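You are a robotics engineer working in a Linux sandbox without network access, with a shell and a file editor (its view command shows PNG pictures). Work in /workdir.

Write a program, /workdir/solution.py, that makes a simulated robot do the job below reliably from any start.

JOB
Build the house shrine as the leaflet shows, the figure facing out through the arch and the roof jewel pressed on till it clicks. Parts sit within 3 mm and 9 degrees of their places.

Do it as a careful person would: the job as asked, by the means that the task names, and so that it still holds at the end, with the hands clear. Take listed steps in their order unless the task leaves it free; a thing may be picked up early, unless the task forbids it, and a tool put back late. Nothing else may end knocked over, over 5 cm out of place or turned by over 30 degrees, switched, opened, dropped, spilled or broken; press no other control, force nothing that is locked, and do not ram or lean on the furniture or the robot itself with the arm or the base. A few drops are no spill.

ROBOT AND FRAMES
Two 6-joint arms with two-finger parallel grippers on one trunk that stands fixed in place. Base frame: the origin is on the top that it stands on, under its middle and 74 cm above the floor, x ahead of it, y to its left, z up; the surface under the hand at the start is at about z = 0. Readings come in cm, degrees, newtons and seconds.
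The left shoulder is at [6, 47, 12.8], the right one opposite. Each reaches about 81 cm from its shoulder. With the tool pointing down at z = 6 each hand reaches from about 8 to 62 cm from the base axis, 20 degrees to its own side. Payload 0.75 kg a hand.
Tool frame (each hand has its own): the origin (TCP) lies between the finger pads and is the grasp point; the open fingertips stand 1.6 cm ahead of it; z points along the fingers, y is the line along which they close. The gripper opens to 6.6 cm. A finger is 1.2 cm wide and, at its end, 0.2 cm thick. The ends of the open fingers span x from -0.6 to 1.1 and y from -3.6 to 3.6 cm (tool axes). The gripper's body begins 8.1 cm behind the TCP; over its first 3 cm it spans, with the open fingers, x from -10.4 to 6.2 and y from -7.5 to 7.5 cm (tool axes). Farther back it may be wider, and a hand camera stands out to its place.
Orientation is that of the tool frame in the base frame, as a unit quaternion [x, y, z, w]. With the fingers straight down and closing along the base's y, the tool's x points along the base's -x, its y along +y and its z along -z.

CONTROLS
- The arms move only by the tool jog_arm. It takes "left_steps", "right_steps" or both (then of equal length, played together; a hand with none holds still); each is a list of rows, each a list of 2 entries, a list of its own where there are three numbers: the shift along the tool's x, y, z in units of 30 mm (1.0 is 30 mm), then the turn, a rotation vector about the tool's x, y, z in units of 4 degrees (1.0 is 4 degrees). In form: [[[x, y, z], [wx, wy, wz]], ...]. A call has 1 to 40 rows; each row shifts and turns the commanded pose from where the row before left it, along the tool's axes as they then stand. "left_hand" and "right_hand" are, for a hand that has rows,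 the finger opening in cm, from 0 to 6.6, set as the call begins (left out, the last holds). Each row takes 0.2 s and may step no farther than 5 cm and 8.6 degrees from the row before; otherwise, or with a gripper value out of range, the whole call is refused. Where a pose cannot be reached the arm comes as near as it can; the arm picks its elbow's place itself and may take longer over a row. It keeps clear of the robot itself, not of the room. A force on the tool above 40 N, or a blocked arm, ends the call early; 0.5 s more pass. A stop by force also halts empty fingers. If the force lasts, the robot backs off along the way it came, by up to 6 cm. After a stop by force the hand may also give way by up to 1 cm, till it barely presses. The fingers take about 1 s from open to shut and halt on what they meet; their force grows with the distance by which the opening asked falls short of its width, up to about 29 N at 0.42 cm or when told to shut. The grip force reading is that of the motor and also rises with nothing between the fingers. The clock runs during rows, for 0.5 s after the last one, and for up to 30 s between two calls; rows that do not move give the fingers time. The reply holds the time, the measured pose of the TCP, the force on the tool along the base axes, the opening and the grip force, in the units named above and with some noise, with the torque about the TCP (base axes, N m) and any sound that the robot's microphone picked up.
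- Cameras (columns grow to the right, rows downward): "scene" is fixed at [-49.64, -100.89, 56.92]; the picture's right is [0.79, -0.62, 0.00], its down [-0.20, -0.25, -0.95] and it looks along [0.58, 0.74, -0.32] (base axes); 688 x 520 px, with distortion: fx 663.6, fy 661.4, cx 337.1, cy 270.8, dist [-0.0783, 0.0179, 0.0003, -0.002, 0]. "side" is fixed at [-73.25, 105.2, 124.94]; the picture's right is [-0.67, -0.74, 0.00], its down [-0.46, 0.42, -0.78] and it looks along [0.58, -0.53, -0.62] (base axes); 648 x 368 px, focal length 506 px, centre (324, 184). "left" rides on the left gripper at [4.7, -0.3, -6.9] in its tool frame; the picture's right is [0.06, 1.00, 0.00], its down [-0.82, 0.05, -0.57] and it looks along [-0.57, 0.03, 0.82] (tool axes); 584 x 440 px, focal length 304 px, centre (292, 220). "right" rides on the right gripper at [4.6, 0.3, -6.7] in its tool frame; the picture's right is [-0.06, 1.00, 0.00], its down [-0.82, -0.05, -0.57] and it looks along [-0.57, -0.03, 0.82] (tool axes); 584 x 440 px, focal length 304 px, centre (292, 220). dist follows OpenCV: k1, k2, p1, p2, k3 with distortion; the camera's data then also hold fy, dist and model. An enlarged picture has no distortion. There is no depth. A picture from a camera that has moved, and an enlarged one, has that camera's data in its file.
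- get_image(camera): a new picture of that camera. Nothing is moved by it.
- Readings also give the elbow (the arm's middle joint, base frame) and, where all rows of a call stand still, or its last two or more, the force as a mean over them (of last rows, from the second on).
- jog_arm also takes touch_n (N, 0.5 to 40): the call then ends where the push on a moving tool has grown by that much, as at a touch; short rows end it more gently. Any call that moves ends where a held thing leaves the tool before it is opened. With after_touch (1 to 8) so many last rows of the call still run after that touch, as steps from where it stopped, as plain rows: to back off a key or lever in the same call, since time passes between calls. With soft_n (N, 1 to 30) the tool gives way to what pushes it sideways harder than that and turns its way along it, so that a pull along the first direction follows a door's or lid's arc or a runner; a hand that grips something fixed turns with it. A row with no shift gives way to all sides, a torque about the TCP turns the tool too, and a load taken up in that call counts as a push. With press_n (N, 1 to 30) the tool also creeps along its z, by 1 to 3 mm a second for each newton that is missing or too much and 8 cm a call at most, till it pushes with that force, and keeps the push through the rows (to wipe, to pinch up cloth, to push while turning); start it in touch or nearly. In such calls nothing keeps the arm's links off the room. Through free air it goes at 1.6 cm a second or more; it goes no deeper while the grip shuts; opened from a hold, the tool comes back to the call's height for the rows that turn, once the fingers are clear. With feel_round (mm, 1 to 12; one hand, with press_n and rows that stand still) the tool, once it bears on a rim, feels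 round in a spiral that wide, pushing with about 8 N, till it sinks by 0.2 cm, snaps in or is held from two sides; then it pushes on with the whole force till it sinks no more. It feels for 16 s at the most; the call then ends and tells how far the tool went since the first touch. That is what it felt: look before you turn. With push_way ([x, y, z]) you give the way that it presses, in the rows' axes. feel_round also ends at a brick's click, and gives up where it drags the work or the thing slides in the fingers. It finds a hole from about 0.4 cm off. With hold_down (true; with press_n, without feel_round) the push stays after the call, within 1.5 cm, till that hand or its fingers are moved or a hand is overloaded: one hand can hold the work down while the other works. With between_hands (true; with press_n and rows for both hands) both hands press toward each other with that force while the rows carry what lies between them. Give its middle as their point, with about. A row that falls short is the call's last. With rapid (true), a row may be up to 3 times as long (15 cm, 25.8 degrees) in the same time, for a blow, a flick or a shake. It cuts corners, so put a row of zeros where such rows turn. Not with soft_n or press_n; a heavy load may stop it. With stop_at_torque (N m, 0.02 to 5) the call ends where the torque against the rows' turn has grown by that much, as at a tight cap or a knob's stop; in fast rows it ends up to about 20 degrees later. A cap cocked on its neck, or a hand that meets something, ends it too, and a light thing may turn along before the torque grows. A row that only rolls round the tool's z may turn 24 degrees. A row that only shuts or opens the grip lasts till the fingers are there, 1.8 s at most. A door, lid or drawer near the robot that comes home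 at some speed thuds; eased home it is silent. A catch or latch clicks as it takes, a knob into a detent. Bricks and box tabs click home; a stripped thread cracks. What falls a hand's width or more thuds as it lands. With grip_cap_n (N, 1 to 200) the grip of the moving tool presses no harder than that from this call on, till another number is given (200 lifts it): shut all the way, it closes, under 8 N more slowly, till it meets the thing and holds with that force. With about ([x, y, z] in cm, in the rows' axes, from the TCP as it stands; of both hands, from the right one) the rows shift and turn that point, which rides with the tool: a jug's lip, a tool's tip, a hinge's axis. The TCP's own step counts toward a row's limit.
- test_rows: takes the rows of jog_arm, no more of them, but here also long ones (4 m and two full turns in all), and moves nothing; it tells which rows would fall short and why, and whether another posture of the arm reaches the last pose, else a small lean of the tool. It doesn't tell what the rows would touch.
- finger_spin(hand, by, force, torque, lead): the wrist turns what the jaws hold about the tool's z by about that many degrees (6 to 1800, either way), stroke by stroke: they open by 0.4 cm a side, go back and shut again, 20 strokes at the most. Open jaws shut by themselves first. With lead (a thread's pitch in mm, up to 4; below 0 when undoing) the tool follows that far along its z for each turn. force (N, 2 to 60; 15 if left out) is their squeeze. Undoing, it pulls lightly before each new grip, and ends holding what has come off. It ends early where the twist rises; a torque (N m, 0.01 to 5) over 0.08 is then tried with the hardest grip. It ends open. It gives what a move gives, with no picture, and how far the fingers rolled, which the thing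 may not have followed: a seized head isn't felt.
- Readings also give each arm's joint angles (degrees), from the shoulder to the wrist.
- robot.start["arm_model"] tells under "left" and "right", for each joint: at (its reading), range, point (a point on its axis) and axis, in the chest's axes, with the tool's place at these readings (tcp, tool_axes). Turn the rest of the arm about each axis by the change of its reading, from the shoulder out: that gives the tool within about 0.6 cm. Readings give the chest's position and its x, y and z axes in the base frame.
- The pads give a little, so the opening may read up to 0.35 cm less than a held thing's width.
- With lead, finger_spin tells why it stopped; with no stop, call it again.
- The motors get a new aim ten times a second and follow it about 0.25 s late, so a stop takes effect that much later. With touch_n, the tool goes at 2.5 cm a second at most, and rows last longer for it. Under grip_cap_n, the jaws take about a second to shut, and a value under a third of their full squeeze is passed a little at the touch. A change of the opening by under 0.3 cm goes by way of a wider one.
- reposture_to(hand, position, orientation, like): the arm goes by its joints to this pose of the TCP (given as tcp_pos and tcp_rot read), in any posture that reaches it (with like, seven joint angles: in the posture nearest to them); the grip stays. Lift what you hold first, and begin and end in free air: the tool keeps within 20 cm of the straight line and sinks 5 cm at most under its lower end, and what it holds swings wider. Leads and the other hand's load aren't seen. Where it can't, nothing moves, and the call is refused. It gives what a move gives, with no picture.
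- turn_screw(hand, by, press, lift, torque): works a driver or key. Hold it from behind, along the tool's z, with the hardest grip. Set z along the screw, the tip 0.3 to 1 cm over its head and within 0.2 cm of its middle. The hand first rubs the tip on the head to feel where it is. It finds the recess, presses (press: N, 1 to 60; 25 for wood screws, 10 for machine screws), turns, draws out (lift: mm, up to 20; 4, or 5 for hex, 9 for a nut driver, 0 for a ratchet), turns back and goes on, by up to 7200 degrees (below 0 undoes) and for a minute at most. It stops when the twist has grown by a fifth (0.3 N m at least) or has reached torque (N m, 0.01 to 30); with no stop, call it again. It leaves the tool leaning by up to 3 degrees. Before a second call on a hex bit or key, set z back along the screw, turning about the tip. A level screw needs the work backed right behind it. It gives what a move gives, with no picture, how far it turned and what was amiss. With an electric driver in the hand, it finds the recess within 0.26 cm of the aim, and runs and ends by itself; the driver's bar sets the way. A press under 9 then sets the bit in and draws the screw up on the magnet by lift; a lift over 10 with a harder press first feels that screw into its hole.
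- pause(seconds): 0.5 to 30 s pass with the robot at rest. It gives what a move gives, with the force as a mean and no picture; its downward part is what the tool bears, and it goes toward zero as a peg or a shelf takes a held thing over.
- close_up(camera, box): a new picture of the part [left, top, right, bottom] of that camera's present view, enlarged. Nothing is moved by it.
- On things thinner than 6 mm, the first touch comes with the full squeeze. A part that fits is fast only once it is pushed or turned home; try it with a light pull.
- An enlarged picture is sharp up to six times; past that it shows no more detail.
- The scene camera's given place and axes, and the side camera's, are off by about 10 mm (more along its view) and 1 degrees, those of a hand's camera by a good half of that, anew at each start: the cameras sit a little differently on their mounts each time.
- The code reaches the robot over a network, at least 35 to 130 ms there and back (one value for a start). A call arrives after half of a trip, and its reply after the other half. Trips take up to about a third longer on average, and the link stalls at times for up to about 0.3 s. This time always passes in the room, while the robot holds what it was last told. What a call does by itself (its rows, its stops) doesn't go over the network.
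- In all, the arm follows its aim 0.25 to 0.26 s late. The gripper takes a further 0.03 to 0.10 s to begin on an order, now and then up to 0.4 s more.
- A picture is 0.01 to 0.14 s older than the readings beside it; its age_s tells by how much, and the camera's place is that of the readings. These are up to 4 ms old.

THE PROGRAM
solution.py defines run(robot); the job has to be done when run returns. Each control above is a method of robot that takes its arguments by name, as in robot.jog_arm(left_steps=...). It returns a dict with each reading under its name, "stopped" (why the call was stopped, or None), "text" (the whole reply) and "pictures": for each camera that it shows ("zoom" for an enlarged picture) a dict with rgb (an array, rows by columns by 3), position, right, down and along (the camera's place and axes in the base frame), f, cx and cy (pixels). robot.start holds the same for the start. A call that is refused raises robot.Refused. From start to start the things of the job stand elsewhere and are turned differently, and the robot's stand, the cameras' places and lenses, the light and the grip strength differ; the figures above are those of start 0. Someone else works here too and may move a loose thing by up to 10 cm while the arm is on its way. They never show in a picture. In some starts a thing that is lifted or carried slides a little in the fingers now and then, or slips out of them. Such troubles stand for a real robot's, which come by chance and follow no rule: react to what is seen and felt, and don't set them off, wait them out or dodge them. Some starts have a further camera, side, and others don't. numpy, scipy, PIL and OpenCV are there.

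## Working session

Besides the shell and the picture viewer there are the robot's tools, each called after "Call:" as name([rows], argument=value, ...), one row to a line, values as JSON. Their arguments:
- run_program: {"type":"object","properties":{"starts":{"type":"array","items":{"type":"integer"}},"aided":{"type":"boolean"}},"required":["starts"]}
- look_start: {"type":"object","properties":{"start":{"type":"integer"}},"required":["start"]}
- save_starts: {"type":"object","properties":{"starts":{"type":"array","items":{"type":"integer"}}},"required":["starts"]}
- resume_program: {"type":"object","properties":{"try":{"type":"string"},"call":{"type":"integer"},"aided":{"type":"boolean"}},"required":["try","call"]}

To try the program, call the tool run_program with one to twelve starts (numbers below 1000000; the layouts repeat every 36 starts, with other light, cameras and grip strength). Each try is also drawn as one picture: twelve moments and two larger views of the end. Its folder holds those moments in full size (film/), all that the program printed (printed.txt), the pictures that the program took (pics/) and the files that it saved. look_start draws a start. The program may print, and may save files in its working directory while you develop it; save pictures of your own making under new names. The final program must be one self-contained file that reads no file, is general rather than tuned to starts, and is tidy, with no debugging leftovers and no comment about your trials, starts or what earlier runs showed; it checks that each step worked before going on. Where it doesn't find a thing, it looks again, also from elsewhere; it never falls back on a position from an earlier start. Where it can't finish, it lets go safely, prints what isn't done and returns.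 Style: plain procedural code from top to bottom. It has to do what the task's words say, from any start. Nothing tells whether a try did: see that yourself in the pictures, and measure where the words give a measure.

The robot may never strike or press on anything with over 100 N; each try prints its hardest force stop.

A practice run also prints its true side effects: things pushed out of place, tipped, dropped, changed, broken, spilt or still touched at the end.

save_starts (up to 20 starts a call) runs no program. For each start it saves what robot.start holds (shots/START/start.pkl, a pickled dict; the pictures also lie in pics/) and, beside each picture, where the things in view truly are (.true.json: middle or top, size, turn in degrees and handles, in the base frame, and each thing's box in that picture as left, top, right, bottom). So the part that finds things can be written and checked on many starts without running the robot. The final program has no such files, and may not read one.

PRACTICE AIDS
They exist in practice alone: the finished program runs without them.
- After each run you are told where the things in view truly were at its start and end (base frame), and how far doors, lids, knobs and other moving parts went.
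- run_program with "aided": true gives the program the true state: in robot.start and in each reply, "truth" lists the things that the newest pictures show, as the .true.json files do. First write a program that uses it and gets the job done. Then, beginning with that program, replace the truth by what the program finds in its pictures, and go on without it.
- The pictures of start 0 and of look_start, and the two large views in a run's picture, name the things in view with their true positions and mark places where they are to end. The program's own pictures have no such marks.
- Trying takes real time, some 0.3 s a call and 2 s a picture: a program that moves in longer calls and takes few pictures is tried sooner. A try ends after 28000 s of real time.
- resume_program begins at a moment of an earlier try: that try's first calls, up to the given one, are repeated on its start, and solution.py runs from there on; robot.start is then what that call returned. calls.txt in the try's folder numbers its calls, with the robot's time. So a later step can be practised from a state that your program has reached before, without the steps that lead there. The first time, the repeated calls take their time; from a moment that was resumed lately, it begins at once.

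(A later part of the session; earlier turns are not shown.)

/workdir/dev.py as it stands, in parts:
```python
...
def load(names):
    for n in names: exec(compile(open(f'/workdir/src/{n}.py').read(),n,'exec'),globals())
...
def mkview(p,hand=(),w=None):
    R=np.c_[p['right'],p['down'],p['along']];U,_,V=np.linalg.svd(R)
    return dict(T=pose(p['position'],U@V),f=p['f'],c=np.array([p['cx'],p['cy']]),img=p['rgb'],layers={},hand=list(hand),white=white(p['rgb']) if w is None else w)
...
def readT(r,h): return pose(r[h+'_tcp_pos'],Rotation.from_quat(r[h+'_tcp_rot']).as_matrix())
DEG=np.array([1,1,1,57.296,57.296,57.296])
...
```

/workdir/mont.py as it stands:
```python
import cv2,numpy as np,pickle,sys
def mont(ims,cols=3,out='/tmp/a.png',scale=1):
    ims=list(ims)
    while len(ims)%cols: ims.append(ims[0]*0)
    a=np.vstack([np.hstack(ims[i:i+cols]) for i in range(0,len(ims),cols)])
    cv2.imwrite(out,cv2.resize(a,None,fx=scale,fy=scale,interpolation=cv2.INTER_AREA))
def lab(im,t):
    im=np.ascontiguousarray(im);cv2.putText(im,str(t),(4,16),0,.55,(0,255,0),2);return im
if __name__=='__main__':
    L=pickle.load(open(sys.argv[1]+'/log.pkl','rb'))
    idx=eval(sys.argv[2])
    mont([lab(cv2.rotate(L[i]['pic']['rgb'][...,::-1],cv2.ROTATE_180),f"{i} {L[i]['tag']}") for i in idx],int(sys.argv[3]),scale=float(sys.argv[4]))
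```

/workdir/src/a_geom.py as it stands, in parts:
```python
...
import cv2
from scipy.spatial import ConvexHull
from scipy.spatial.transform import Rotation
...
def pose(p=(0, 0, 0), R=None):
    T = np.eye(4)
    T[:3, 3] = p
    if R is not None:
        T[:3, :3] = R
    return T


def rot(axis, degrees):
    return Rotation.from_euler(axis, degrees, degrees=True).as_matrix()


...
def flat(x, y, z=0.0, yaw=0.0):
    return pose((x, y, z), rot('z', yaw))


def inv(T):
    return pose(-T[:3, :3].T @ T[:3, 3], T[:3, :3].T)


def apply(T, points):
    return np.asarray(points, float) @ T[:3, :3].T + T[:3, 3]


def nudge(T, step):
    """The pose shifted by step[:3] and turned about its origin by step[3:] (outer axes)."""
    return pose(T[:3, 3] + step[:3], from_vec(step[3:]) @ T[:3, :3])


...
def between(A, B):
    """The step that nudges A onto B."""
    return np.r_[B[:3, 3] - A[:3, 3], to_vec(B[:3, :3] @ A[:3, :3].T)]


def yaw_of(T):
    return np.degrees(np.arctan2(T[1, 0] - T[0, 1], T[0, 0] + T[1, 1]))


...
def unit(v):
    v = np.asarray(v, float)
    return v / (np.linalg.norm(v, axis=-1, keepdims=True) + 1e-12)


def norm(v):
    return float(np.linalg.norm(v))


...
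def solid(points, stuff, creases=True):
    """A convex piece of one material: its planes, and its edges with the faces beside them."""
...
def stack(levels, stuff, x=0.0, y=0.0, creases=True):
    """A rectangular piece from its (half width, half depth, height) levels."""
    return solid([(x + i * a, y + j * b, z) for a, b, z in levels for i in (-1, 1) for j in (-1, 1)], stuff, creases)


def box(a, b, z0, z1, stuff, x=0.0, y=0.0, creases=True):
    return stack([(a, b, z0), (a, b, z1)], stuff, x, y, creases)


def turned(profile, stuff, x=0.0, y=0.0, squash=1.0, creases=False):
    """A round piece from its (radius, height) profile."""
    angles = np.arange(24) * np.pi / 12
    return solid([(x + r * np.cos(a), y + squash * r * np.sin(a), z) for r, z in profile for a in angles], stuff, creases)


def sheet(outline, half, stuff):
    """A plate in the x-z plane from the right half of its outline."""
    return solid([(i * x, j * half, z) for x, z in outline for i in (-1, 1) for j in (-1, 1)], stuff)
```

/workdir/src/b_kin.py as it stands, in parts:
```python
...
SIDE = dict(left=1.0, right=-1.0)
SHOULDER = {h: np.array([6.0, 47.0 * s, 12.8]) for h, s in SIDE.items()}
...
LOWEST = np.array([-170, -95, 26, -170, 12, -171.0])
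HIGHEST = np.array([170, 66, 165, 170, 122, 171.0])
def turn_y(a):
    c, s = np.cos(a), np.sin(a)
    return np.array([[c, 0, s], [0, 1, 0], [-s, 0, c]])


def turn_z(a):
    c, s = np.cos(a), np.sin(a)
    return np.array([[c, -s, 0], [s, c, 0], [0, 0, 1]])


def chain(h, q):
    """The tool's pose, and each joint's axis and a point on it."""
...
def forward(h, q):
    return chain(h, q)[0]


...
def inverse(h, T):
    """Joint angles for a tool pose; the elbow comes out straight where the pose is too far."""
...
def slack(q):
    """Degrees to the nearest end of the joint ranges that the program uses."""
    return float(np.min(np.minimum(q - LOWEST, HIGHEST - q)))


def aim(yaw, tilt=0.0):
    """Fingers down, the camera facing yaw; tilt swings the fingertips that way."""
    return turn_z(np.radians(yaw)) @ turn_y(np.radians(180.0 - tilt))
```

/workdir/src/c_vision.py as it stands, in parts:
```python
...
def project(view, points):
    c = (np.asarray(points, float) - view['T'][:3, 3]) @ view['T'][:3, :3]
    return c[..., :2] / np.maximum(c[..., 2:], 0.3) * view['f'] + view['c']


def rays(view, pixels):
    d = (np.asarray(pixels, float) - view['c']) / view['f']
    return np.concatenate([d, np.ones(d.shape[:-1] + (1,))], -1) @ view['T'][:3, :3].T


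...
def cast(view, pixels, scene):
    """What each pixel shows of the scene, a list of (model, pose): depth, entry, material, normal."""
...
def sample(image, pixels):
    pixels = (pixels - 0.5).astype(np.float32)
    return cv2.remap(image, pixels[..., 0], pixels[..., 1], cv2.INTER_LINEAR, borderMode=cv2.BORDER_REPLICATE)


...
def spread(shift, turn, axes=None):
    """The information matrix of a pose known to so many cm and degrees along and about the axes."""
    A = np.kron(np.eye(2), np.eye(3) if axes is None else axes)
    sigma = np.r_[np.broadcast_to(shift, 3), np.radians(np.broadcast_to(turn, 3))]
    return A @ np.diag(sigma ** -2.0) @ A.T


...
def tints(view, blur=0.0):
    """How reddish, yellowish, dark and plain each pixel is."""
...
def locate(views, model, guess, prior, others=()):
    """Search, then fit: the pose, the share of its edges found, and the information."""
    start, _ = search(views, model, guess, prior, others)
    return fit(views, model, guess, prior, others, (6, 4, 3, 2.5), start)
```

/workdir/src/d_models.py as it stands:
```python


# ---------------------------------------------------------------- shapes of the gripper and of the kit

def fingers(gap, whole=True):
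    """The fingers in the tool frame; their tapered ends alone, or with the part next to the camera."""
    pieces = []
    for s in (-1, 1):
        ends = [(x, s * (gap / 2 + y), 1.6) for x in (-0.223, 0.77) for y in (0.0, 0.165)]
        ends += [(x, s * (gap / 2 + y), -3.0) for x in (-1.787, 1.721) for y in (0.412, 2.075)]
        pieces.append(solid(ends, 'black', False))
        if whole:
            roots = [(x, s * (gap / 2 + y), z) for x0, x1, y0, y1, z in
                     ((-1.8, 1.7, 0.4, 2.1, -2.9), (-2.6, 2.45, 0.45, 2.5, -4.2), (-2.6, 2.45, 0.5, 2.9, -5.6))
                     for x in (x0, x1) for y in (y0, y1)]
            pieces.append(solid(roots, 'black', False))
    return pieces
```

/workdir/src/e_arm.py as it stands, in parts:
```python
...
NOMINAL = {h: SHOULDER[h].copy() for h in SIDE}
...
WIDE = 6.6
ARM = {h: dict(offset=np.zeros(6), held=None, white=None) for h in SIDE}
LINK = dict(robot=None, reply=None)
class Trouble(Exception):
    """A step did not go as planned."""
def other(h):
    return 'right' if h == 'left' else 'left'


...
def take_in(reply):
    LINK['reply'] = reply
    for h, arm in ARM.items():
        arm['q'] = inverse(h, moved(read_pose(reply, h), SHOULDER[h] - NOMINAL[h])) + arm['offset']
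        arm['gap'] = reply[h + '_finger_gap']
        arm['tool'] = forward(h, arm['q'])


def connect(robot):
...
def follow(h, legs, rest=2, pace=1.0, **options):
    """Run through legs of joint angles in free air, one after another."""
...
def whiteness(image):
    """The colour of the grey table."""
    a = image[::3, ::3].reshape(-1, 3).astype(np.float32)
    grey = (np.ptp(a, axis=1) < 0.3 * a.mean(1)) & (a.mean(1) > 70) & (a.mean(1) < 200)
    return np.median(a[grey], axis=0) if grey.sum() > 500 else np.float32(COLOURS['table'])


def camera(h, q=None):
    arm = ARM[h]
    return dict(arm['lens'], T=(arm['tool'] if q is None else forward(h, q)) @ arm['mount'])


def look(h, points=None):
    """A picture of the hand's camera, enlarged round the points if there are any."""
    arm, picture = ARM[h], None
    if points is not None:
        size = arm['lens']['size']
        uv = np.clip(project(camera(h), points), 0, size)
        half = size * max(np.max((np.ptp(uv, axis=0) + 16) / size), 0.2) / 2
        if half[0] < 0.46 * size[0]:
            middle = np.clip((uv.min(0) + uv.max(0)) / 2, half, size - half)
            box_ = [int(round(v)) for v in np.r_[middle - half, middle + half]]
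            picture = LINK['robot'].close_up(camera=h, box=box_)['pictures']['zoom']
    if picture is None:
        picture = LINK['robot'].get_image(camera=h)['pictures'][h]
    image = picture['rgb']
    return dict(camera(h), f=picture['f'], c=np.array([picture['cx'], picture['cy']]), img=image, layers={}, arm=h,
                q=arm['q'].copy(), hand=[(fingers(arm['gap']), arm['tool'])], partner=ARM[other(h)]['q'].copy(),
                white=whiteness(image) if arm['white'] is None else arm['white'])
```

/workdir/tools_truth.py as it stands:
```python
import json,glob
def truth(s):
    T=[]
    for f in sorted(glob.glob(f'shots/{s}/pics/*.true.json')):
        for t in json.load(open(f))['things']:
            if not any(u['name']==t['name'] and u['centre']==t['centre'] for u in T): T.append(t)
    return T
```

View /tmp/a.png

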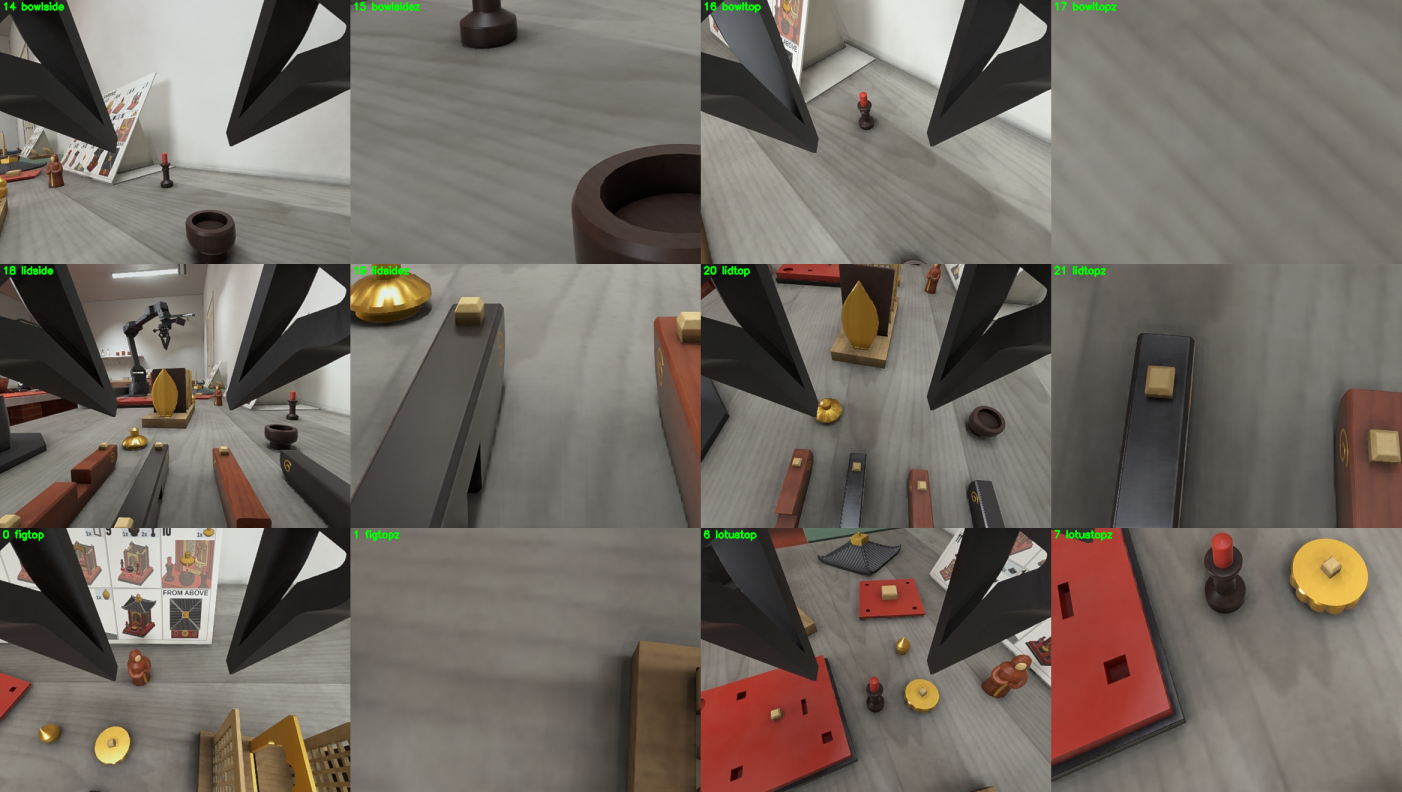

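```bash
cd /workdir; cat >> src/d_models.py <<'E'


def pit(a, b, z, x=0.0, y=0.0):
    return box(a, b, z - 0.01, z + 0.003, 'pit', x, y)


def peg(a, top, z0, z1, z2, x=0.0, y=0.0):
    return stack([(a, a, z0), (a, a, z1), (top, top, z2)], 'tan', x, y)


def panel(stuff):
    return [sheet([(3.65, 0), (3.95, 0.3), (3.95, 11.5), (3.65, 11.8)], 0.25, stuff)]


DECK = 2.3
CORNERS = [(-1, 1), (1, 1), (-1, -1), (1, -1)]
SHAPES = dict(
    base=[box(7.5, 9.8, 0, 1.05, 'black'), box(7.1, 9.4, 1.05, DECK, 'red'), pit(1.03, 0.28, DECK, 0, 5.7),
          peg(0.47, 0.33, DECK, 3.0, 3.3, 0, 2.7)] + [pit(0.53, 0.53, DECK, 4.5 * i, 3 + 4.5 * j) for i, j in CORNERS]
    + [turned([(r, DECK - 0.01), (r, DECK + 0.003)], 'pit', x, -6.9) for r, x in ((1.25, -5), (1.35, 0), (1.25, 5))],
    halo=[sheet([(1.3, 1.0), (2.2, 2.8), (2.75, 5.2), (2.5, 7.2), (1.6, 9.2), (0.05, 11.2)], 0.3, 'gold'), box(0.97, 0.22, 0, 1.0, 'gold')],
    lotus=[turned([(1.7, 0), (1.85, 0.6)], 'gold'), turned([(2.2, 0.6), (2.2, 1.8)], 'gold', creases=True), peg(0.4, 0.3, 1.8, 2.35, 2.6)],
    figure=[turned([(1.5, 0), (1.3, 3), (1.5, 4.2), (1.3, 5.3), (0.6, 5.8)], 'robe', squash=0.75), turned([(0.6, 5.7), (0.85, 6.5), (0.3, 7.4)], 'robe')],
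    post=[box(0.28, 0.28, 1, 13, 'red', 0.62 * i, 0.62 * j) for i, j in CORNERS]
    + [box(0.45, 0.45, 1, 13, 'pit'), peg(0.35, 0.22, 13, 13.7, 14), peg(0.47, 0.33, 1, 0.3, 0)],
    plain=panel('brown'), lattice=panel('tan'), arch=panel('gold'),
    bowl=[turned([(1.25, 0), (1.25, 0.6)], 'brown'), turned([(1.25, 0.6), (2.0, 1.4), (2.0, 2.6)], 'brown')],
    candlestick=[turned([(1.2, 0), (1.2, 0.8), (0.5, 1.3)], 'brown'), turned([(0.5, 1.3), (0.5, 3.8)], 'brown'),
                 turned([(0.5, 3.8), (0.9, 4.4), (0.9, 4.6)], 'brown'), turned([(0.42, 4.6), (0.42, 6.3), (0.2, 6.4)], 'red')],
    lid=[turned([(1.9, 0.4), (1.6, 1.0), (0.6, 1.5)], 'gold'), turned([(0.45, 1.5), (0.45, 2.5)], 'gold')],
    ceiling=[box(6.2, 6.2, 0, 0.8, 'red'), peg(1.5, 1.3, 0.8, 2.1, 2.4)] + [pit(0.42, 0.42, 0.8, 4.5 * i, 4.5 * j) for i, j in CORNERS],
    roof=[stack([(8, 8, 0), (8, 8, 0.5), (1.6, 1.6, 3.4)], 'slate'), box(1.6, 1.6, 3.2, 5.1, 'gold'), turned([(0.27, 5.1), (0.27, 5.9), (0.18, 6.0)], 'gold')],
    jewel=[turned([(0.65, 0), (0.65, 0.4)], 'gold'), turned([(0.65, 0.4), (0.98, 1.0), (0.98, 1.6), (0.6, 2.3), (0.03, 3.1)], 'gold')],
    rack=[box(5, 11, 0, 2, 'tan')], holder=[box(2.5, 10, 0, 2, 'tan')])

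# Rough solids for keeping clear: half width, half depth, bottom, top, corner radius.
BLOCKS = dict(
    base=[(7.5, 9.8, 0, DECK, 0)], halo=[(2.75, 0.35, 1, 8.5, 0), (1.4, 0.35, 0, 11.2, 0)], lotus=[(2.2, 2.2, 0, 1.8, 2.2), (0.4, 0.4, 0, 2.6, 0)],
    figure=[(1.6, 1.3, 0, 5.6, 1.1), (0.9, 0.9, 0, 7.4, 0.9)], post=[(0.9, 0.9, 1, 13, 0), (0.4, 0.4, 0, 14, 0)],
    plain=[(3.95, 0.25, 0, 11.8, 0)], lattice=[(3.95, 0.25, 0, 11.8, 0)], arch=[(3.95, 0.25, 0, 11.8, 0)],
    bowl=[(2, 2, 0, 2.6, 2)], candlestick=[(1.2, 1.2, 0, 1.2, 1.2), (0.9, 0.9, 0, 4.6, 0.9), (0.45, 0.45, 0, 6.4, 0.45)],
    lid=[(1.9, 1.9, 0, 1.3, 1.9), (0.5, 0.5, 0, 2.5, 0.5)], ceiling=[(6.2, 6.2, 0, 0.8, 0), (1.5, 1.5, 0, 2.4, 0)],
    roof=[(8.2, 8.2, 0, 1.5, 0), (4, 4, 0, 2.8, 0), (1.6, 1.6, 0, 5.1, 0), (0.3, 0.3, 0, 6, 0.3)], jewel=[(1, 1, 0, 3.1, 1)],
    rack=[(5, 11, 0, 2, 0)], holder=[(2.5, 10, 0, 2, 0)])
E
cat > src/f_plan.py <<'E'


# ---------------------------------------------------------------- keeping clear of things

THINGS = {}
ROOM = dict(floor=16.5, wall=52.0)
DICE = np.random.default_rng(1)
FINGER_BALLS = [(x, y, z, r) for xs, y, z, r in (
    ((-0.1, 0.65), 0.13, 1.47, 0.13), ((-0.25, 0.27, 0.75), 0.33, 0.7, 0.26), ((-0.45, 0.75), 0.58, -0.3, 0.42), ((-0.7, 0.8), 0.85, -1.5, 0.6),
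    ((-1, 1), 1.25, -3, 0.85), ((-1.5, 1.4), 1.5, -4.7, 1.15), ((-1.3, 1.3), 2.0, -6.8, 1.5)) for x in xs]
BODY_BALLS = [(0, y, -10, 2.3) for y in (-5.6, -2.8, 0, 2.8, 5.6)] + [
    (4.9, 0, -7.8, 1.8), (3.5, 0, -10.5, 2.5), (-4, 0, -12, 2.8), (-7.8, 0, -12.5, 3.4), (0, 0, -13.5, 3.8), (0, 0, -17, 3.4), (0, 0, -20.5, 3.6)]
TRUNK_BALLS = np.array([(-max(z - 10, 0) * 0.4, 0, z, 5.5 if z < 13 else 3.5) for z in range(3, 70, 5)])


def kind_of(name):
    return name.split()[0]


def block_corners(kind):
    return np.array([(i * a, j * b, z) for a, b, z0, z1, _ in BLOCKS[kind] for i, j in CORNERS for z in (z0, z1)])


def frame_points(kind):
    """Points along the edges of a kind's rough solids."""
    points = []
    for a, b, z0, z1, r in BLOCKS[kind]:
        grid = np.stack(np.meshgrid(*[np.linspace(-1, 1, 2 + int(n / 0.7)) for n in (a, b, (z1 - z0) / 2)]), -1).reshape(-1, 3)
        grid = grid[np.sum(np.abs(grid) == 1, axis=1) > 1]
        across = unit(grid[:, :2]) if r else grid[:, :2]
        points.append(np.c_[across * (a, b), z0 + (grid[:, 2] + 1) * (z1 - z0) / 2])
    return np.concatenate(points)


FRAMES = {kind: frame_points(kind) for kind in BLOCKS}


def hand_balls(gap, held=None):
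    """Balls (x, y, z, radius) round the gripper and what it holds, in the tool frame."""
    balls = np.array([(x, s * (gap / 2 + y), z, r) for x, y, z, r in FINGER_BALLS for s in (-1, 1)] + BODY_BALLS)
    if held:
        points = apply(held[1], FRAMES[kind_of(held[0])])
        balls = np.r_[balls, np.c_[points, np.zeros(len(points))]]
    return balls


def arm_balls(h, q, hand):
    """The balls of the hand and of the links, in the base frame."""
    T, _, points = chain(h, q)
    share = np.linspace(0, 1, 7)[:, None]
    upper, fore = points[1] + share * (points[2] - points[1]), points[2] + share[1:-1] * (points[3] - points[2])
    return np.c_[apply(T, hand[:, :3]), hand[:, 3]], np.r_[np.c_[upper, np.full(7, 4.8)], np.c_[fore, (4.2, 4, 3.4, 3.2, 3.2)]]


def obstacles(h, skip=(), things=None, partner=True):
    """What an arm has to avoid: rounded boxes, and balls."""
    frames, sizes = [pose((0, 0, 50))], [(0, 0, 0, 0)]
    for name, T in (THINGS if things is None else things).items():
        if name not in skip:
            for a, b, z0, z1, r in BLOCKS[kind_of(name)]:
                frames.append(inv(T @ pose((0, 0, (z0 + z1) / 2))))
                sizes.append((a, b, (z1 - z0) / 2, r))
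    balls = [TRUNK_BALLS] + [[(*SHOULDER[side][:2], z, r)] for side in SIDE for z, r in ((-4, 12), (5, 7.5))]
    if partner:
        mate = ARM[other(h)]
        balls += arm_balls(other(h), mate['q'], hand_balls(mate['gap'], mate['held']))
    return dict(frames=np.array(frames), sizes=np.array(sizes), balls=np.concatenate(balls))


def box_distance(points, space):
    """The distance of each point from the nearest rounded box."""
    local = np.abs(points @ space['frames'][:, :3, :3].transpose(0, 2, 1) + space['frames'][:, None, :3, 3])
    sizes = space['sizes'][:, None]
    side = local[..., :2] - sizes[..., :2] + sizes[..., 3:]
    side = np.linalg.norm(np.maximum(side, 0), axis=2) + np.minimum(side.max(2), 0) - sizes[..., 3]
    up = local[..., 2] - sizes[..., 2]
    return (np.hypot(np.maximum(side, 0), np.maximum(up, 0)) + np.minimum(np.maximum(side, up), 0)).min(0)


def ball_distance(a, b):
    return (cdist(a[:, :3], b[:, :3]) - a[:, 3:] - b[:, 3]).min()


def clearance(h, q, hand, space, floor=True):
    """The room left round an arm (cm)."""
    front, links = arm_balls(h, q, hand)
    balls = np.r_[front, links[7:]]
    room = min(np.min(box_distance(balls[:, :3], space) - balls[:, 3]), ball_distance(balls, space['balls']),
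               ball_distance(front, links[:9]), np.min(ROOM['wall'] - balls[:, 0] - balls[:, 3]))
    return min(room, np.min(balls[:, 2] - balls[:, 3]) - ROOM['floor']) if floor else room


def route(h, goal, margin=2.0):
    """Legs of joint angles that take an arm to the goal with room to spare, or None."""
    arm, space = ARM[h], obstacles(h)
    hand, nodes = hand_balls(arm['gap'], arm['held']), [arm['q'], goal]
    ends = [clearance(h, q, hand, space) for q in nodes]

    def roomy(q):
        need = min([margin] + [room - 0.2 + 0.08 * np.abs(q - end).max() for room, end in zip(ends, nodes)])
        return clearance(h, q, hand, space) > need

    def free(i, j):
        count = 2 + int(np.sum(np.abs(nodes[i] - nodes[j]) * (1, 1, 0.8, 0.5, 0.5, 0.2)) / 2.2)
        return all(roomy(q) for q in DICE.permutation(np.linspace(nodes[i], nodes[j], count + 1)[1:-1]))

    known = {}
    for extra in (0, 40, 120, 240):
        for _ in range(extra):
            share = np.clip(DICE.uniform(-0.3, 1.3), 0, 1)
            q = nodes[0] + share * (goal - nodes[0]) + DICE.normal((0, -8, -3, 0, 0, 0), (12, 12, 14, 15, 18, 15)) * (0.7 + extra / 200)
            q = np.clip(q, LOWEST, HIGHEST)
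            if roomy(q):
                nodes.append(q)
        scaled = np.array(nodes) * (1, 1, 0.8, 0.6, 0.6, 0.5)
        cost = cdist(scaled, scaled) + 12
        for (i, j), fine in known.items():
            cost[i, j] = cost[j, i] = cost[i, j] if fine else 0
        for _ in range(150):
            total, before = dijkstra(cost, indices=0, return_predecessors=True)
            if np.isinf(total[1]):
                break
            way = [1]
            while way[0]:
                way.insert(0, before[way[0]])
            for i, j in zip(way, way[1:]):
                if (i, j) not in known:
                    known[i, j] = known[j, i] = free(i, j)
                if not known[i, j]:
                    cost[i, j] = cost[j, i] = 0
                    break
            else:
                return [[nodes[i]] for i in way[1:]]
    return None


def go(h, goal, rest=2, then=()):
    """Take an arm round all obstacles to the goal, and on through further legs."""
    legs = route(h, goal)
    if legs is None:
        raise Trouble('no free way for the %s arm' % h)
    follow(h, legs + list(then), rest, 0.8 if ARM[h]['held'] else 1.0)


def park(h):
    home = inverse(h, pose((22, 33 * SIDE[h], 28), aim(-35 * SIDE[h])))
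    if np.abs(home - ARM[h]['q']).max() > 5:
        go(h, home, 0)


def hidden_share(eye, points, space, more_balls):
    """How many of the points a box or a ball hides from the eye."""
    frames, sizes = space['frames'], space['sizes']
    half = sizes[:, None, :3] - sizes[:, None, 3:] * (0.15, 0.15, 0)
    start = points @ frames[:, :3, :3].transpose(0, 2, 1) + frames[:, None, :3, 3]
    way = (eye - points) @ frames[:, :3, :3].transpose(0, 2, 1) + 1e-9
    near, far = (-np.sign(way) * half - start) / way, (np.sign(way) * half - start) / way
    hidden = ((near.max(2) < far.min(2)) & (near.max(2) > 0.01) & (near.max(2) < 1)).any(0)
    balls, way = np.r_[space['balls'], more_balls], eye - points
    arms = balls[:, None, :3] - points
    t = np.clip(np.sum(arms * way, axis=2) / np.sum(way * way, axis=1), 0, 1)
    return np.mean(hidden | (np.linalg.norm(arms - t[..., None] * way, axis=2) < balls[:, 3:]).any(0))


def vantages(h, points, far=(24, 38), rise=(25, 65), skip=(), unlike=(), spare=None):
    """Joint angles from which the hand's camera sees the points, the best first; unlike holds eyes to differ from."""
    arm, space, sight = ARM[h], obstacles(h), obstacles(h, skip)
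    hand, centre, found = hand_balls(arm['gap'], arm['held']), np.mean(points, axis=0), []
    if spare is not None:
        space['balls'] = np.r_[space['balls'], spare]
    for _ in range(2500):
        back = rot('zy', (0, 0)) @ turn_z(DICE.uniform(-np.pi, np.pi)) @ turn_y(-np.radians(DICE.uniform(*rise)))
        R = back @ turn_y(-np.pi / 2) @ turn_z(DICE.uniform(-np.pi, np.pi)) @ turn_z(np.pi / 2) @ turn_y(DICE.uniform(0, 0.4)) @ turn_z(-np.pi / 2)
        eye = centre + back[:, 0] * DICE.uniform(*far)
        T = pose(eye, R) @ inv(arm['mount'])
        q = inverse(h, T)
        if slack(q) < 2 or abs(q[3]) > 100 or clearance(h, q, hand, space) < 2.5:
            continue
        uv = project(camera(h, q), points)
        outside = np.mean(np.any((uv < 10) | (uv > arm['lens']['size'] - 10), axis=1))
        hidden = hidden_share(eye, points, sight, np.c_[apply(T, hand[:28, :3]), hand[:28, 3] * 1.3])
        alike = max([0] + [(unit(eye - centre) @ unit(e - centre)) ** 2 for e in unlike])
        found.append((5 * (hidden + outside) + 3 * alike + np.max(np.abs(q - arm['q']) * (1, 1, 1, 1, 1, 1)) / 100, len(found), q))
        if len(found) == 120:
            break
    return [q for _, _, q in sorted(found)]


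def face(h, points, **wishes):
    """Move a hand to where its camera sees the points."""
    for q in vantages(h, points, **wishes)[:4]:
        legs = route(h, q)
        if legs:
            follow(h, legs, 3)
            return
    raise Trouble('the %s hand finds no place to look from' % h)
E
sed -i 's/^from scipy.spatial import ConvexHull/from scipy.sparse.csgraph import dijkstra\nfrom scipy.spatial import ConvexHull\nfrom scipy.spatial.distance import cdist/' src/a_geom.py
sed -i "s/rot('zy', (0, 0)) @ //; s/np.max(np.abs(q - arm\['q'\]) \* (1, 1, 1, 1, 1, 1))/np.abs(q - arm['q']).max()/" src/f_plan.py
cat > src/g_find.py <<'E'


# ---------------------------------------------------------------- finding things

CELL = 0.5
GRID_X, GRID_Y, GRID_Z = np.arange(-4, 78, CELL), np.arange(-68, 76, CELL), np.arange(CELL / 2, 15, CELL)


def usable(view):
    """Where the picture shows neither the fingers nor the other arm."""
    mask = np.ones(view['img'].shape[:2], np.float32)
    for model, T in view['hand']:
        for piece in model:
            hull = cv2.convexHull(np.clip(project(view, apply(T, piece['points'])), -2e4, 2e4).astype(np.int32))
            cv2.fillConvexPoly(mask, hull, 0)
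            cv2.polylines(mask, [hull], True, 0, 10)
    balls = np.concatenate(arm_balls(other(view['arm']), view['partner'], hand_balls(WIDE)))
    depth = (balls[:, :3] - view['T'][:3, 3]) @ view['T'][:3, 2]
    for ball, far in zip(balls, depth):
        if far > 5:
            cv2.circle(mask, [int(v) for v in project(view, ball[:3])], int(1.2 * ball[3] * view['f'] / far) + 2, 0, -1)
    return mask


def volume(views):
    """For each cell over the table, the mean of the red, yellow and dark tints that the views show there."""
    total = np.zeros((len(GRID_Z), len(GRID_X), len(GRID_Y), 4), np.float32)
    for view in views:
        image = np.dstack([tints(view, 1.0)[..., :3], np.ones(view['img'].shape[:2], np.float32)]) * usable(view)[..., None]
        for k, z in enumerate(GRID_Z):
            cells = np.stack(np.meshgrid(GRID_X, GRID_Y, [z], indexing='ij'), -1)[:, :, 0].astype(np.float32)
            local = (cells - np.float32(view['T'][:3, 3])) @ np.float32(view['T'][:3, :3])
            depth = np.maximum(local[..., 2:], 1)
            total[k] += sample(image, local[..., :2] / depth * view['f'] + view['c']) * (local[..., 2:] > 5) * np.minimum(45 / depth, 1) ** 2
    return np.moveaxis(total[..., :3] / (total[..., 3:] + 0.15), 3, 0).copy()


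def probes(model):
    """Points on a model's surface seen from above and points beside it, each with a tint and a weight."""
    corners = np.concatenate([piece['points'] for piece in model])
    centre, size, found = (corners.min(0) + corners.max(0)) / 2, norm(np.ptp(corners, axis=0)), []
    pixels = np.random.default_rng(0).uniform(-0.5, 0.5, (500, 2)) * size
    for azimuth in range(20, 360, 45):
        back = rot('z', azimuth) @ rot('y', -40)
        view = dict(T=pose(centre + back[:, 0] * 200, back @ rot('y', -90)), f=200.0, c=np.zeros(2))
        depth, owner, stuff, normal = cast(view, pixels, [(model, np.eye(4))])
        points = view['T'][:3, 3] + rays(view, pixels) * depth[:, None]
        found.append(np.c_[points, normal, KINDS[stuff]][owner == 0])
    found = np.concatenate(found)
    inner, sides = found[::1 + len(found) // 90], found[np.abs(found[:, 5]) < 0.9]
    sides = sides[::1 + len(sides) // 70]
    outer = sides[:, :3] + unit(sides[:, 3:6] * (1, 1, 0)) * 1.1
    return (np.r_[inner[:, :3] - 0.2 * inner[:, 3:6], outer], np.r_[inner[:, 6], sides[:, 6]].astype(int),
            np.r_[np.full(len(inner), 1 / len(inner)), np.full(len(sides), -0.8 / len(sides))])


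def peaks(cells, model, yaws, allowed=None, count=3):
    """The likeliest upright places of a model in a volume, with their scores."""
    points, tint, weights = probes(model)
    pad, nx, ny = 26, len(GRID_X), len(GRID_Y)
    best, best_yaw = np.full((nx, ny), -1, np.float32), np.zeros((nx, ny))
    for yaw in yaws:
        at = np.round(points @ rot('z', yaw).T / CELL - (0, 0, 0.5)).astype(int)
        score = np.full((nx, ny), -1, np.float32)
        inner = score[pad:-pad, pad:-pad]
        inner += 1
        for (i, j, k), t, weight in zip(np.clip(at, (-pad, -pad, 0), (pad, pad, len(GRID_Z) - 1)), tint, weights):
            inner += np.float32(weight) * cells[t, k, pad + i:nx - pad + i, pad + j:ny - pad + j]
        best_yaw[score > best] = yaw
        best = np.maximum(best, score)
    if allowed is not None:
        best[~allowed] = -1
    found = []
    for _ in range(count):
        i, j = np.unravel_index(best.argmax(), best.shape)
        found.append((float(best[i, j]), flat(GRID_X[i], GRID_Y[j], 0, best_yaw[i, j])))
        best[np.hypot(GRID_X[:, None] - GRID_X[i], GRID_Y - GRID_Y[j]) < 2.5] = -1
    return found


def fit_mount(h, view):
    """Find how the camera sits on the gripper from where it sees the fingers."""
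    arm = ARM[h]
    model = [solid(apply(inv(arm['mount']), piece['points']), 'black', False) for piece in fingers(arm['gap'], False)]
    views = [dict(v, T=np.eye(4), img=v['img'][:int(0.6 * len(v['img']))], layers={}, hand=[]) for v in view]
    T, share, _ = locate(views, model, np.eye(4), spread((0.4, 0.4, 0.8), 0.5))
    if share > 0.5:
        arm['mount'] = arm['mount'] @ inv(T)


def refreshed(view):
    """The view as the present calibration places it."""
    h = view['arm']
    tool = forward(h, view['read'] + ARM[h]['offset'])
    return dict(view, T=tool @ ARM[h]['mount'], hand=[(view['hand'][0][0], tool)], white=ARM[h]['white'])


def calibrate(views, mounts):
    """Adjust joint offsets, mounts and the base's place till all sightings of the base agree."""
    sigma = np.r_[np.tile(np.r_[1.5, 1.5, 1.5, 4, 4, 4, [0.08] * 3, [0.005] * 3, [0.12] * 3], 2), 50, 50, 5]
    for _ in range(6):
        x = np.concatenate([np.r_[ARM[h]['offset'], between(mounts[h], ARM[h]['mount']), SHOULDER[h] - NOMINAL[h]] for h in SIDE] + [np.zeros(3)])
        H, g = np.diag(sigma ** -2.0), -x / sigma ** 2
        for view in views:
            if 'sighting' in view:
                h = view['arm']
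                tool, axes, points = chain(h, view['read'] + ARM[h]['offset'])
                eye = tool @ ARM[h]['mount']
                seen, R = eye @ view['sighting'], tool[:3, :3]
                J, first = np.zeros((6, 33)), 15 * (h == 'right')
                J[:, first:first + 6] = np.radians(np.vstack([np.cross(axes, seen[:3, 3] - points).T, axes.T]))
                J[:3, first + 6:first + 15] = np.c_[R, np.cross(R.T, seen[:3, 3] - eye[:3, 3]).T, np.eye(3)]
                J[3:, first + 9:first + 12] = R
                J[[0, 1, 5], [30, 31, 32]] = -1
                miss, W = between(seen, THINGS['base']), spread((0.06, 0.06, 0.08), (0.25, 0.25, 0.12))
                W = W / (1 + np.sqrt(miss @ W @ miss) / 5)
                H, g = H + J.T @ W @ J, g + J.T @ W @ miss
        step = np.linalg.solve(H, g)
        for h, part in zip(SIDE, (step[:15], step[15:30])):
            ARM[h]['offset'] = ARM[h]['offset'] + part[:6]
            ARM[h]['command'] = ARM[h]['command'] + part[:6]
            ARM[h]['mount'] = nudge(ARM[h]['mount'], part[6:12])
            SHOULDER[h] += part[12:]
        THINGS['base'] = nudge(THINGS['base'], np.r_[step[30:32], 0, 0, 0, step[32]])
    take_in(LINK['reply'])


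def sight_base(view, guesses, prior):
    """Note in the view where it shows the base, as seen from the camera."""
    T, share, _ = max((locate([view], SHAPES['base'], guess, prior) for guess in guesses), key=lambda found: found[1])
    whole = np.mean(np.all(np.abs(project(view, apply(T, block_corners('base'))) / view['img'].shape[1::-1] - 0.5) < 0.5, axis=1))
    if share > 0.72 and whole > 0.7:
        view['sighting'] = inv(view['T']) @ T
        return T
    return None


def first_sight(view):
    """Search a single view for the base."""
    _, T = peaks(volume([view]), SHAPES['base'], range(0, 180, 10), count=1)[0]
    return sight_base(view, [T @ flat(0, 0, 0, yaw) for yaw in (0, 180)], spread(1.3, 4.0))


def around(x, y, z=0.0, size=8.0):
    return np.array([(x + i * size, y + j * size, z) for i, j in CORNERS])


def learn_arms():
    """Find the base, and calibrate both arms and cameras on it. Gives the views taken."""
    views, mounts = [], {h: ARM[h]['mount'] for h in SIDE}
    park('right')
    for h in SIDE:
        own, eyes = [], []
        for attempt in range(14):
            sighted = sum('sighting' in v for v in own)
            if sighted == 7:
                break
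            points = apply(THINGS['base'], block_corners('base')) if 'base' in THINGS else around(28, 2, 0, 12)
            face(h, points, far=(30, 44), rise=(32, 80), unlike=eyes)
            own.append(look(h))
            eyes.append(own[-1]['T'][:3, 3])
            ARM[h]['white'] = np.median([whiteness(v['img']) for v in own], axis=0).astype(np.float32)
            if attempt == 1:
                fit_mount(h, own)
                mounts[h] = ARM[h]['mount']
            own[-1] = refreshed(own[-1])
            T = sight_base(own[-1], [THINGS['base']], spread(1.3, 2.5)) if sighted > 1 else first_sight(own[-1])
            if T is not None:
                THINGS.setdefault('base', flat(T[0, 3], T[1, 3], 0, yaw_of(T)))
                calibrate(views + own, mounts)
        if sum('sighting' in v for v in own) < 4:
            raise Trouble('the %s camera does not find the base' % h)
        views += own
        for x, y in ((20, 26), (30, 44), (50, 42), (50, 14)):
            face(h, around(x, y * SIDE[h]), far=(30, 40), rise=(45, 75), unlike=eyes[-1:])
            views.append(look(h))
            eyes.append(views[-1]['T'][:3, 3])
        park(h)
    return [refreshed(v) for v in views]
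E
python3 - <<'E'
s=open('/workdir/src/e_arm.py').read()
s=s.replace("q=arm['q'].copy(), hand=","read=arm['q'] - arm['offset'], hand=")
open('/workdir/src/e_arm.py','w').write(s)
E
cat > /tmp/h.py <<'E'
from dev import *
from tools_truth import truth
import time
class Fake:
    pass
ok=0
for s in range(0,36,3):
    rb=Fake();rb.start=pickle.load(open(f'shots/{s}/start.pkl','rb'));connect(rb)
    t=time.time();l=route('right',inverse('right', pose((22, -33, 28), aim(35))));t1=time.time()
    v=vantages('left',around(28,2,0,12),far=(30,44),rise=(32,80));t2=time.time()
    l2=route('left',v[0])
    print(s,l and len(l),len(v),v[0],l2 and len(l2),round(t1-t,2),round(t2-t1,2),round(time.time()-t2,2),project(camera('left',v[0]),[28,2,0]))
for s in (0,1,15,23,29,33):
    L=pickle.load(open(f'runs/009_start{s}/log.pkl','rb'));B=truth(s)[0]
    for l in [l for l in L if l['tag']=='cal'][::6]:
        h=l['h'];v=mkview(l['pic']);v.update(arm=h,partner=inverse(other(h),readT(l['r'],other(h))),hand=[(fingers(6.6),readT(l['r'],h))])
        t=time.time();T=first_sight(v);print(s,h,None if T is None else between(flat(*B['centre'][:2],0,B['yaw']),T)*DEG,round(time.time()-t,2))
E
python3 /tmp/h.py
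```

```text
0 1 120 [62.24  5.11 81.06 18.43 82.48 73.35] 1 0.03 0.39 0.02 [292.   193.68]
3 1 120 [ 46.27  16.6   51.94  25.   113.18  39.14] 1 0.04 0.49 0.02 [292.   143.91]
6 1 120 [66.27 -0.44 86.56 10.09 81.65 61.13] 1 0.02 0.23 0.01 [292.   170.15]
9 1 120 [ 60.3    9.61  68.08  15.94 103.1   41.52] 1 0.03 0.45 0.01 [292.   191.58]
12 1 120 [ 56.67  13.13  51.11  16.25 108.16  69.21] 1 0.02 0.47 0.02 [292.   129.57]
15 1 120 [ 42.85 -36.73 128.56  41.75  61.43  54.3 ] 1 0.04 0.48 0.04 [292.   177.65]
18 1 120 [57.36 -6.33 89.54 21.13 92.3  37.9 ] 1 0.03 0.41 0.03 [292.   215.05]
21 1 120 [ 57.9    8.56  64.25  17.54 104.38  48.67] 1 0.03 0.44 0.01 [292.   169.44]
24 1 120 [53.72 10.68 68.95 19.79 97.7  48.23] 1 0.04 0.51 0.01 [292.  157.2]
27 1 120 [60.26  1.29 84.38 20.53 80.09 76.45] 1 0.03 0.52 0.02 [292.   189.11]
30 1 120 [ 64.45 -10.91  92.45   9.82  82.15  52.26] 1 0.04 0.55 0.02 [292.   151.43]
33 1 120 [ 65.93  17.38  56.63  15.25 106.08  63.82] 1 0.04 0.46 0.02 [292.   202.43]
0 left None 1.14
0 left [-2.58 -0.37  0.16 -1.34  3.06 -1.08] 0.78
0 left [-1.65 -1.42  0.55 -3.25  3.23 -1.73] 1.09
0 right [-0.57  0.62 -1.07 -1.77  0.15  0.61] 1.05
0 right [ 0.78  0.35 -1.14 -1.69  0.17  0.47] 0.97
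0 right [-2.   -0.34  0.   -0.94  0.84  1.29] 1.05
1 left [ 0.73  0.99  0.49  1.17 -0.29 -2.14] 1.17
1 left None 1.03
1 left [ 0.58  0.9   0.65  1.58 -0.29 -1.99] 1.32
1 right [-2.15  0.37 -0.05  1.44  3.85 -1.58] 1.29
1 right [-1.07 -0.76 -0.06  1.05  3.96 -0.24] 1.47
1 right [-1.06  0.41  0.26  1.58  3.78 -0.98] 1.27
15 left [ 0.69  0.33  0.86  0.8  -1.78  2.22] 1.28
15 left [ 0.7  -0.33  1.6  -1.32 -2.04  1.22] 1.22
15 left [ 1.76  0.47  0.63  0.88 -2.25  2.53] 1.24
15 right [ 1.56  0.31 -1.14 -0.97 -4.43  0.86] 1.16
15 right [ 1.25  0.6  -0.74 -0.32 -4.05  0.19] 0.8
15 right [ 1.22  1.1  -1.61 -0.15 -3.83 -0.47] 0.87
23 left [-0.85 -0.3  -0.44 -0.57  2.62 -0.25] 1.07
23 left [-0.53 -1.12  0.61 -2.31  1.04 -0.38] 1.02
23 left [-0.72 -0.72 -0.   -1.44  2.03 -0.52] 1.15
23 right [-1.26  0.51  0.26  1.04  1.83  0.1 ] 1.05
23 right [-0.56  0.36  0.3   0.94  2.62  0.12] 0.99
23 right [-0.33  0.28  0.44  1.25  2.53  0.35] 0.97
29 left [-2.7  -0.75  1.5  -2.72  4.47  1.22] 0.97
29 left None 0.98
29 left [-3.06 -0.99  2.07 -2.81  4.15  1.16] 0.98
29 right [-0.1   0.9   1.09  1.76  0.88 -3.34] 1.29
29 right [-0.6   1.05  0.61  1.45  0.38 -3.19] 1.0
29 right [ 0.48  1.25  0.45  0.43 -0.23 -3.73] 1.03
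33 left [ 1.13  1.13  0.41  3.32 -0.16 -3.38] 1.04
33 left [ 0.63  2.23  0.36  2.16  0.25 -4.06] 1.05
33 left [-0.65  2.05  0.51  2.64  1.29 -4.36] 0.99
33 right [ 1.13 -0.43 -0.64 -1.46 -3.91  0.78] 1.08
33 right [ 1.08  0.61 -0.1  -0.06 -4.07  0.42] 1.03
33 right [ 1.3   0.45 -0.2  -0.55 -4.09  0.24] 0.98
```

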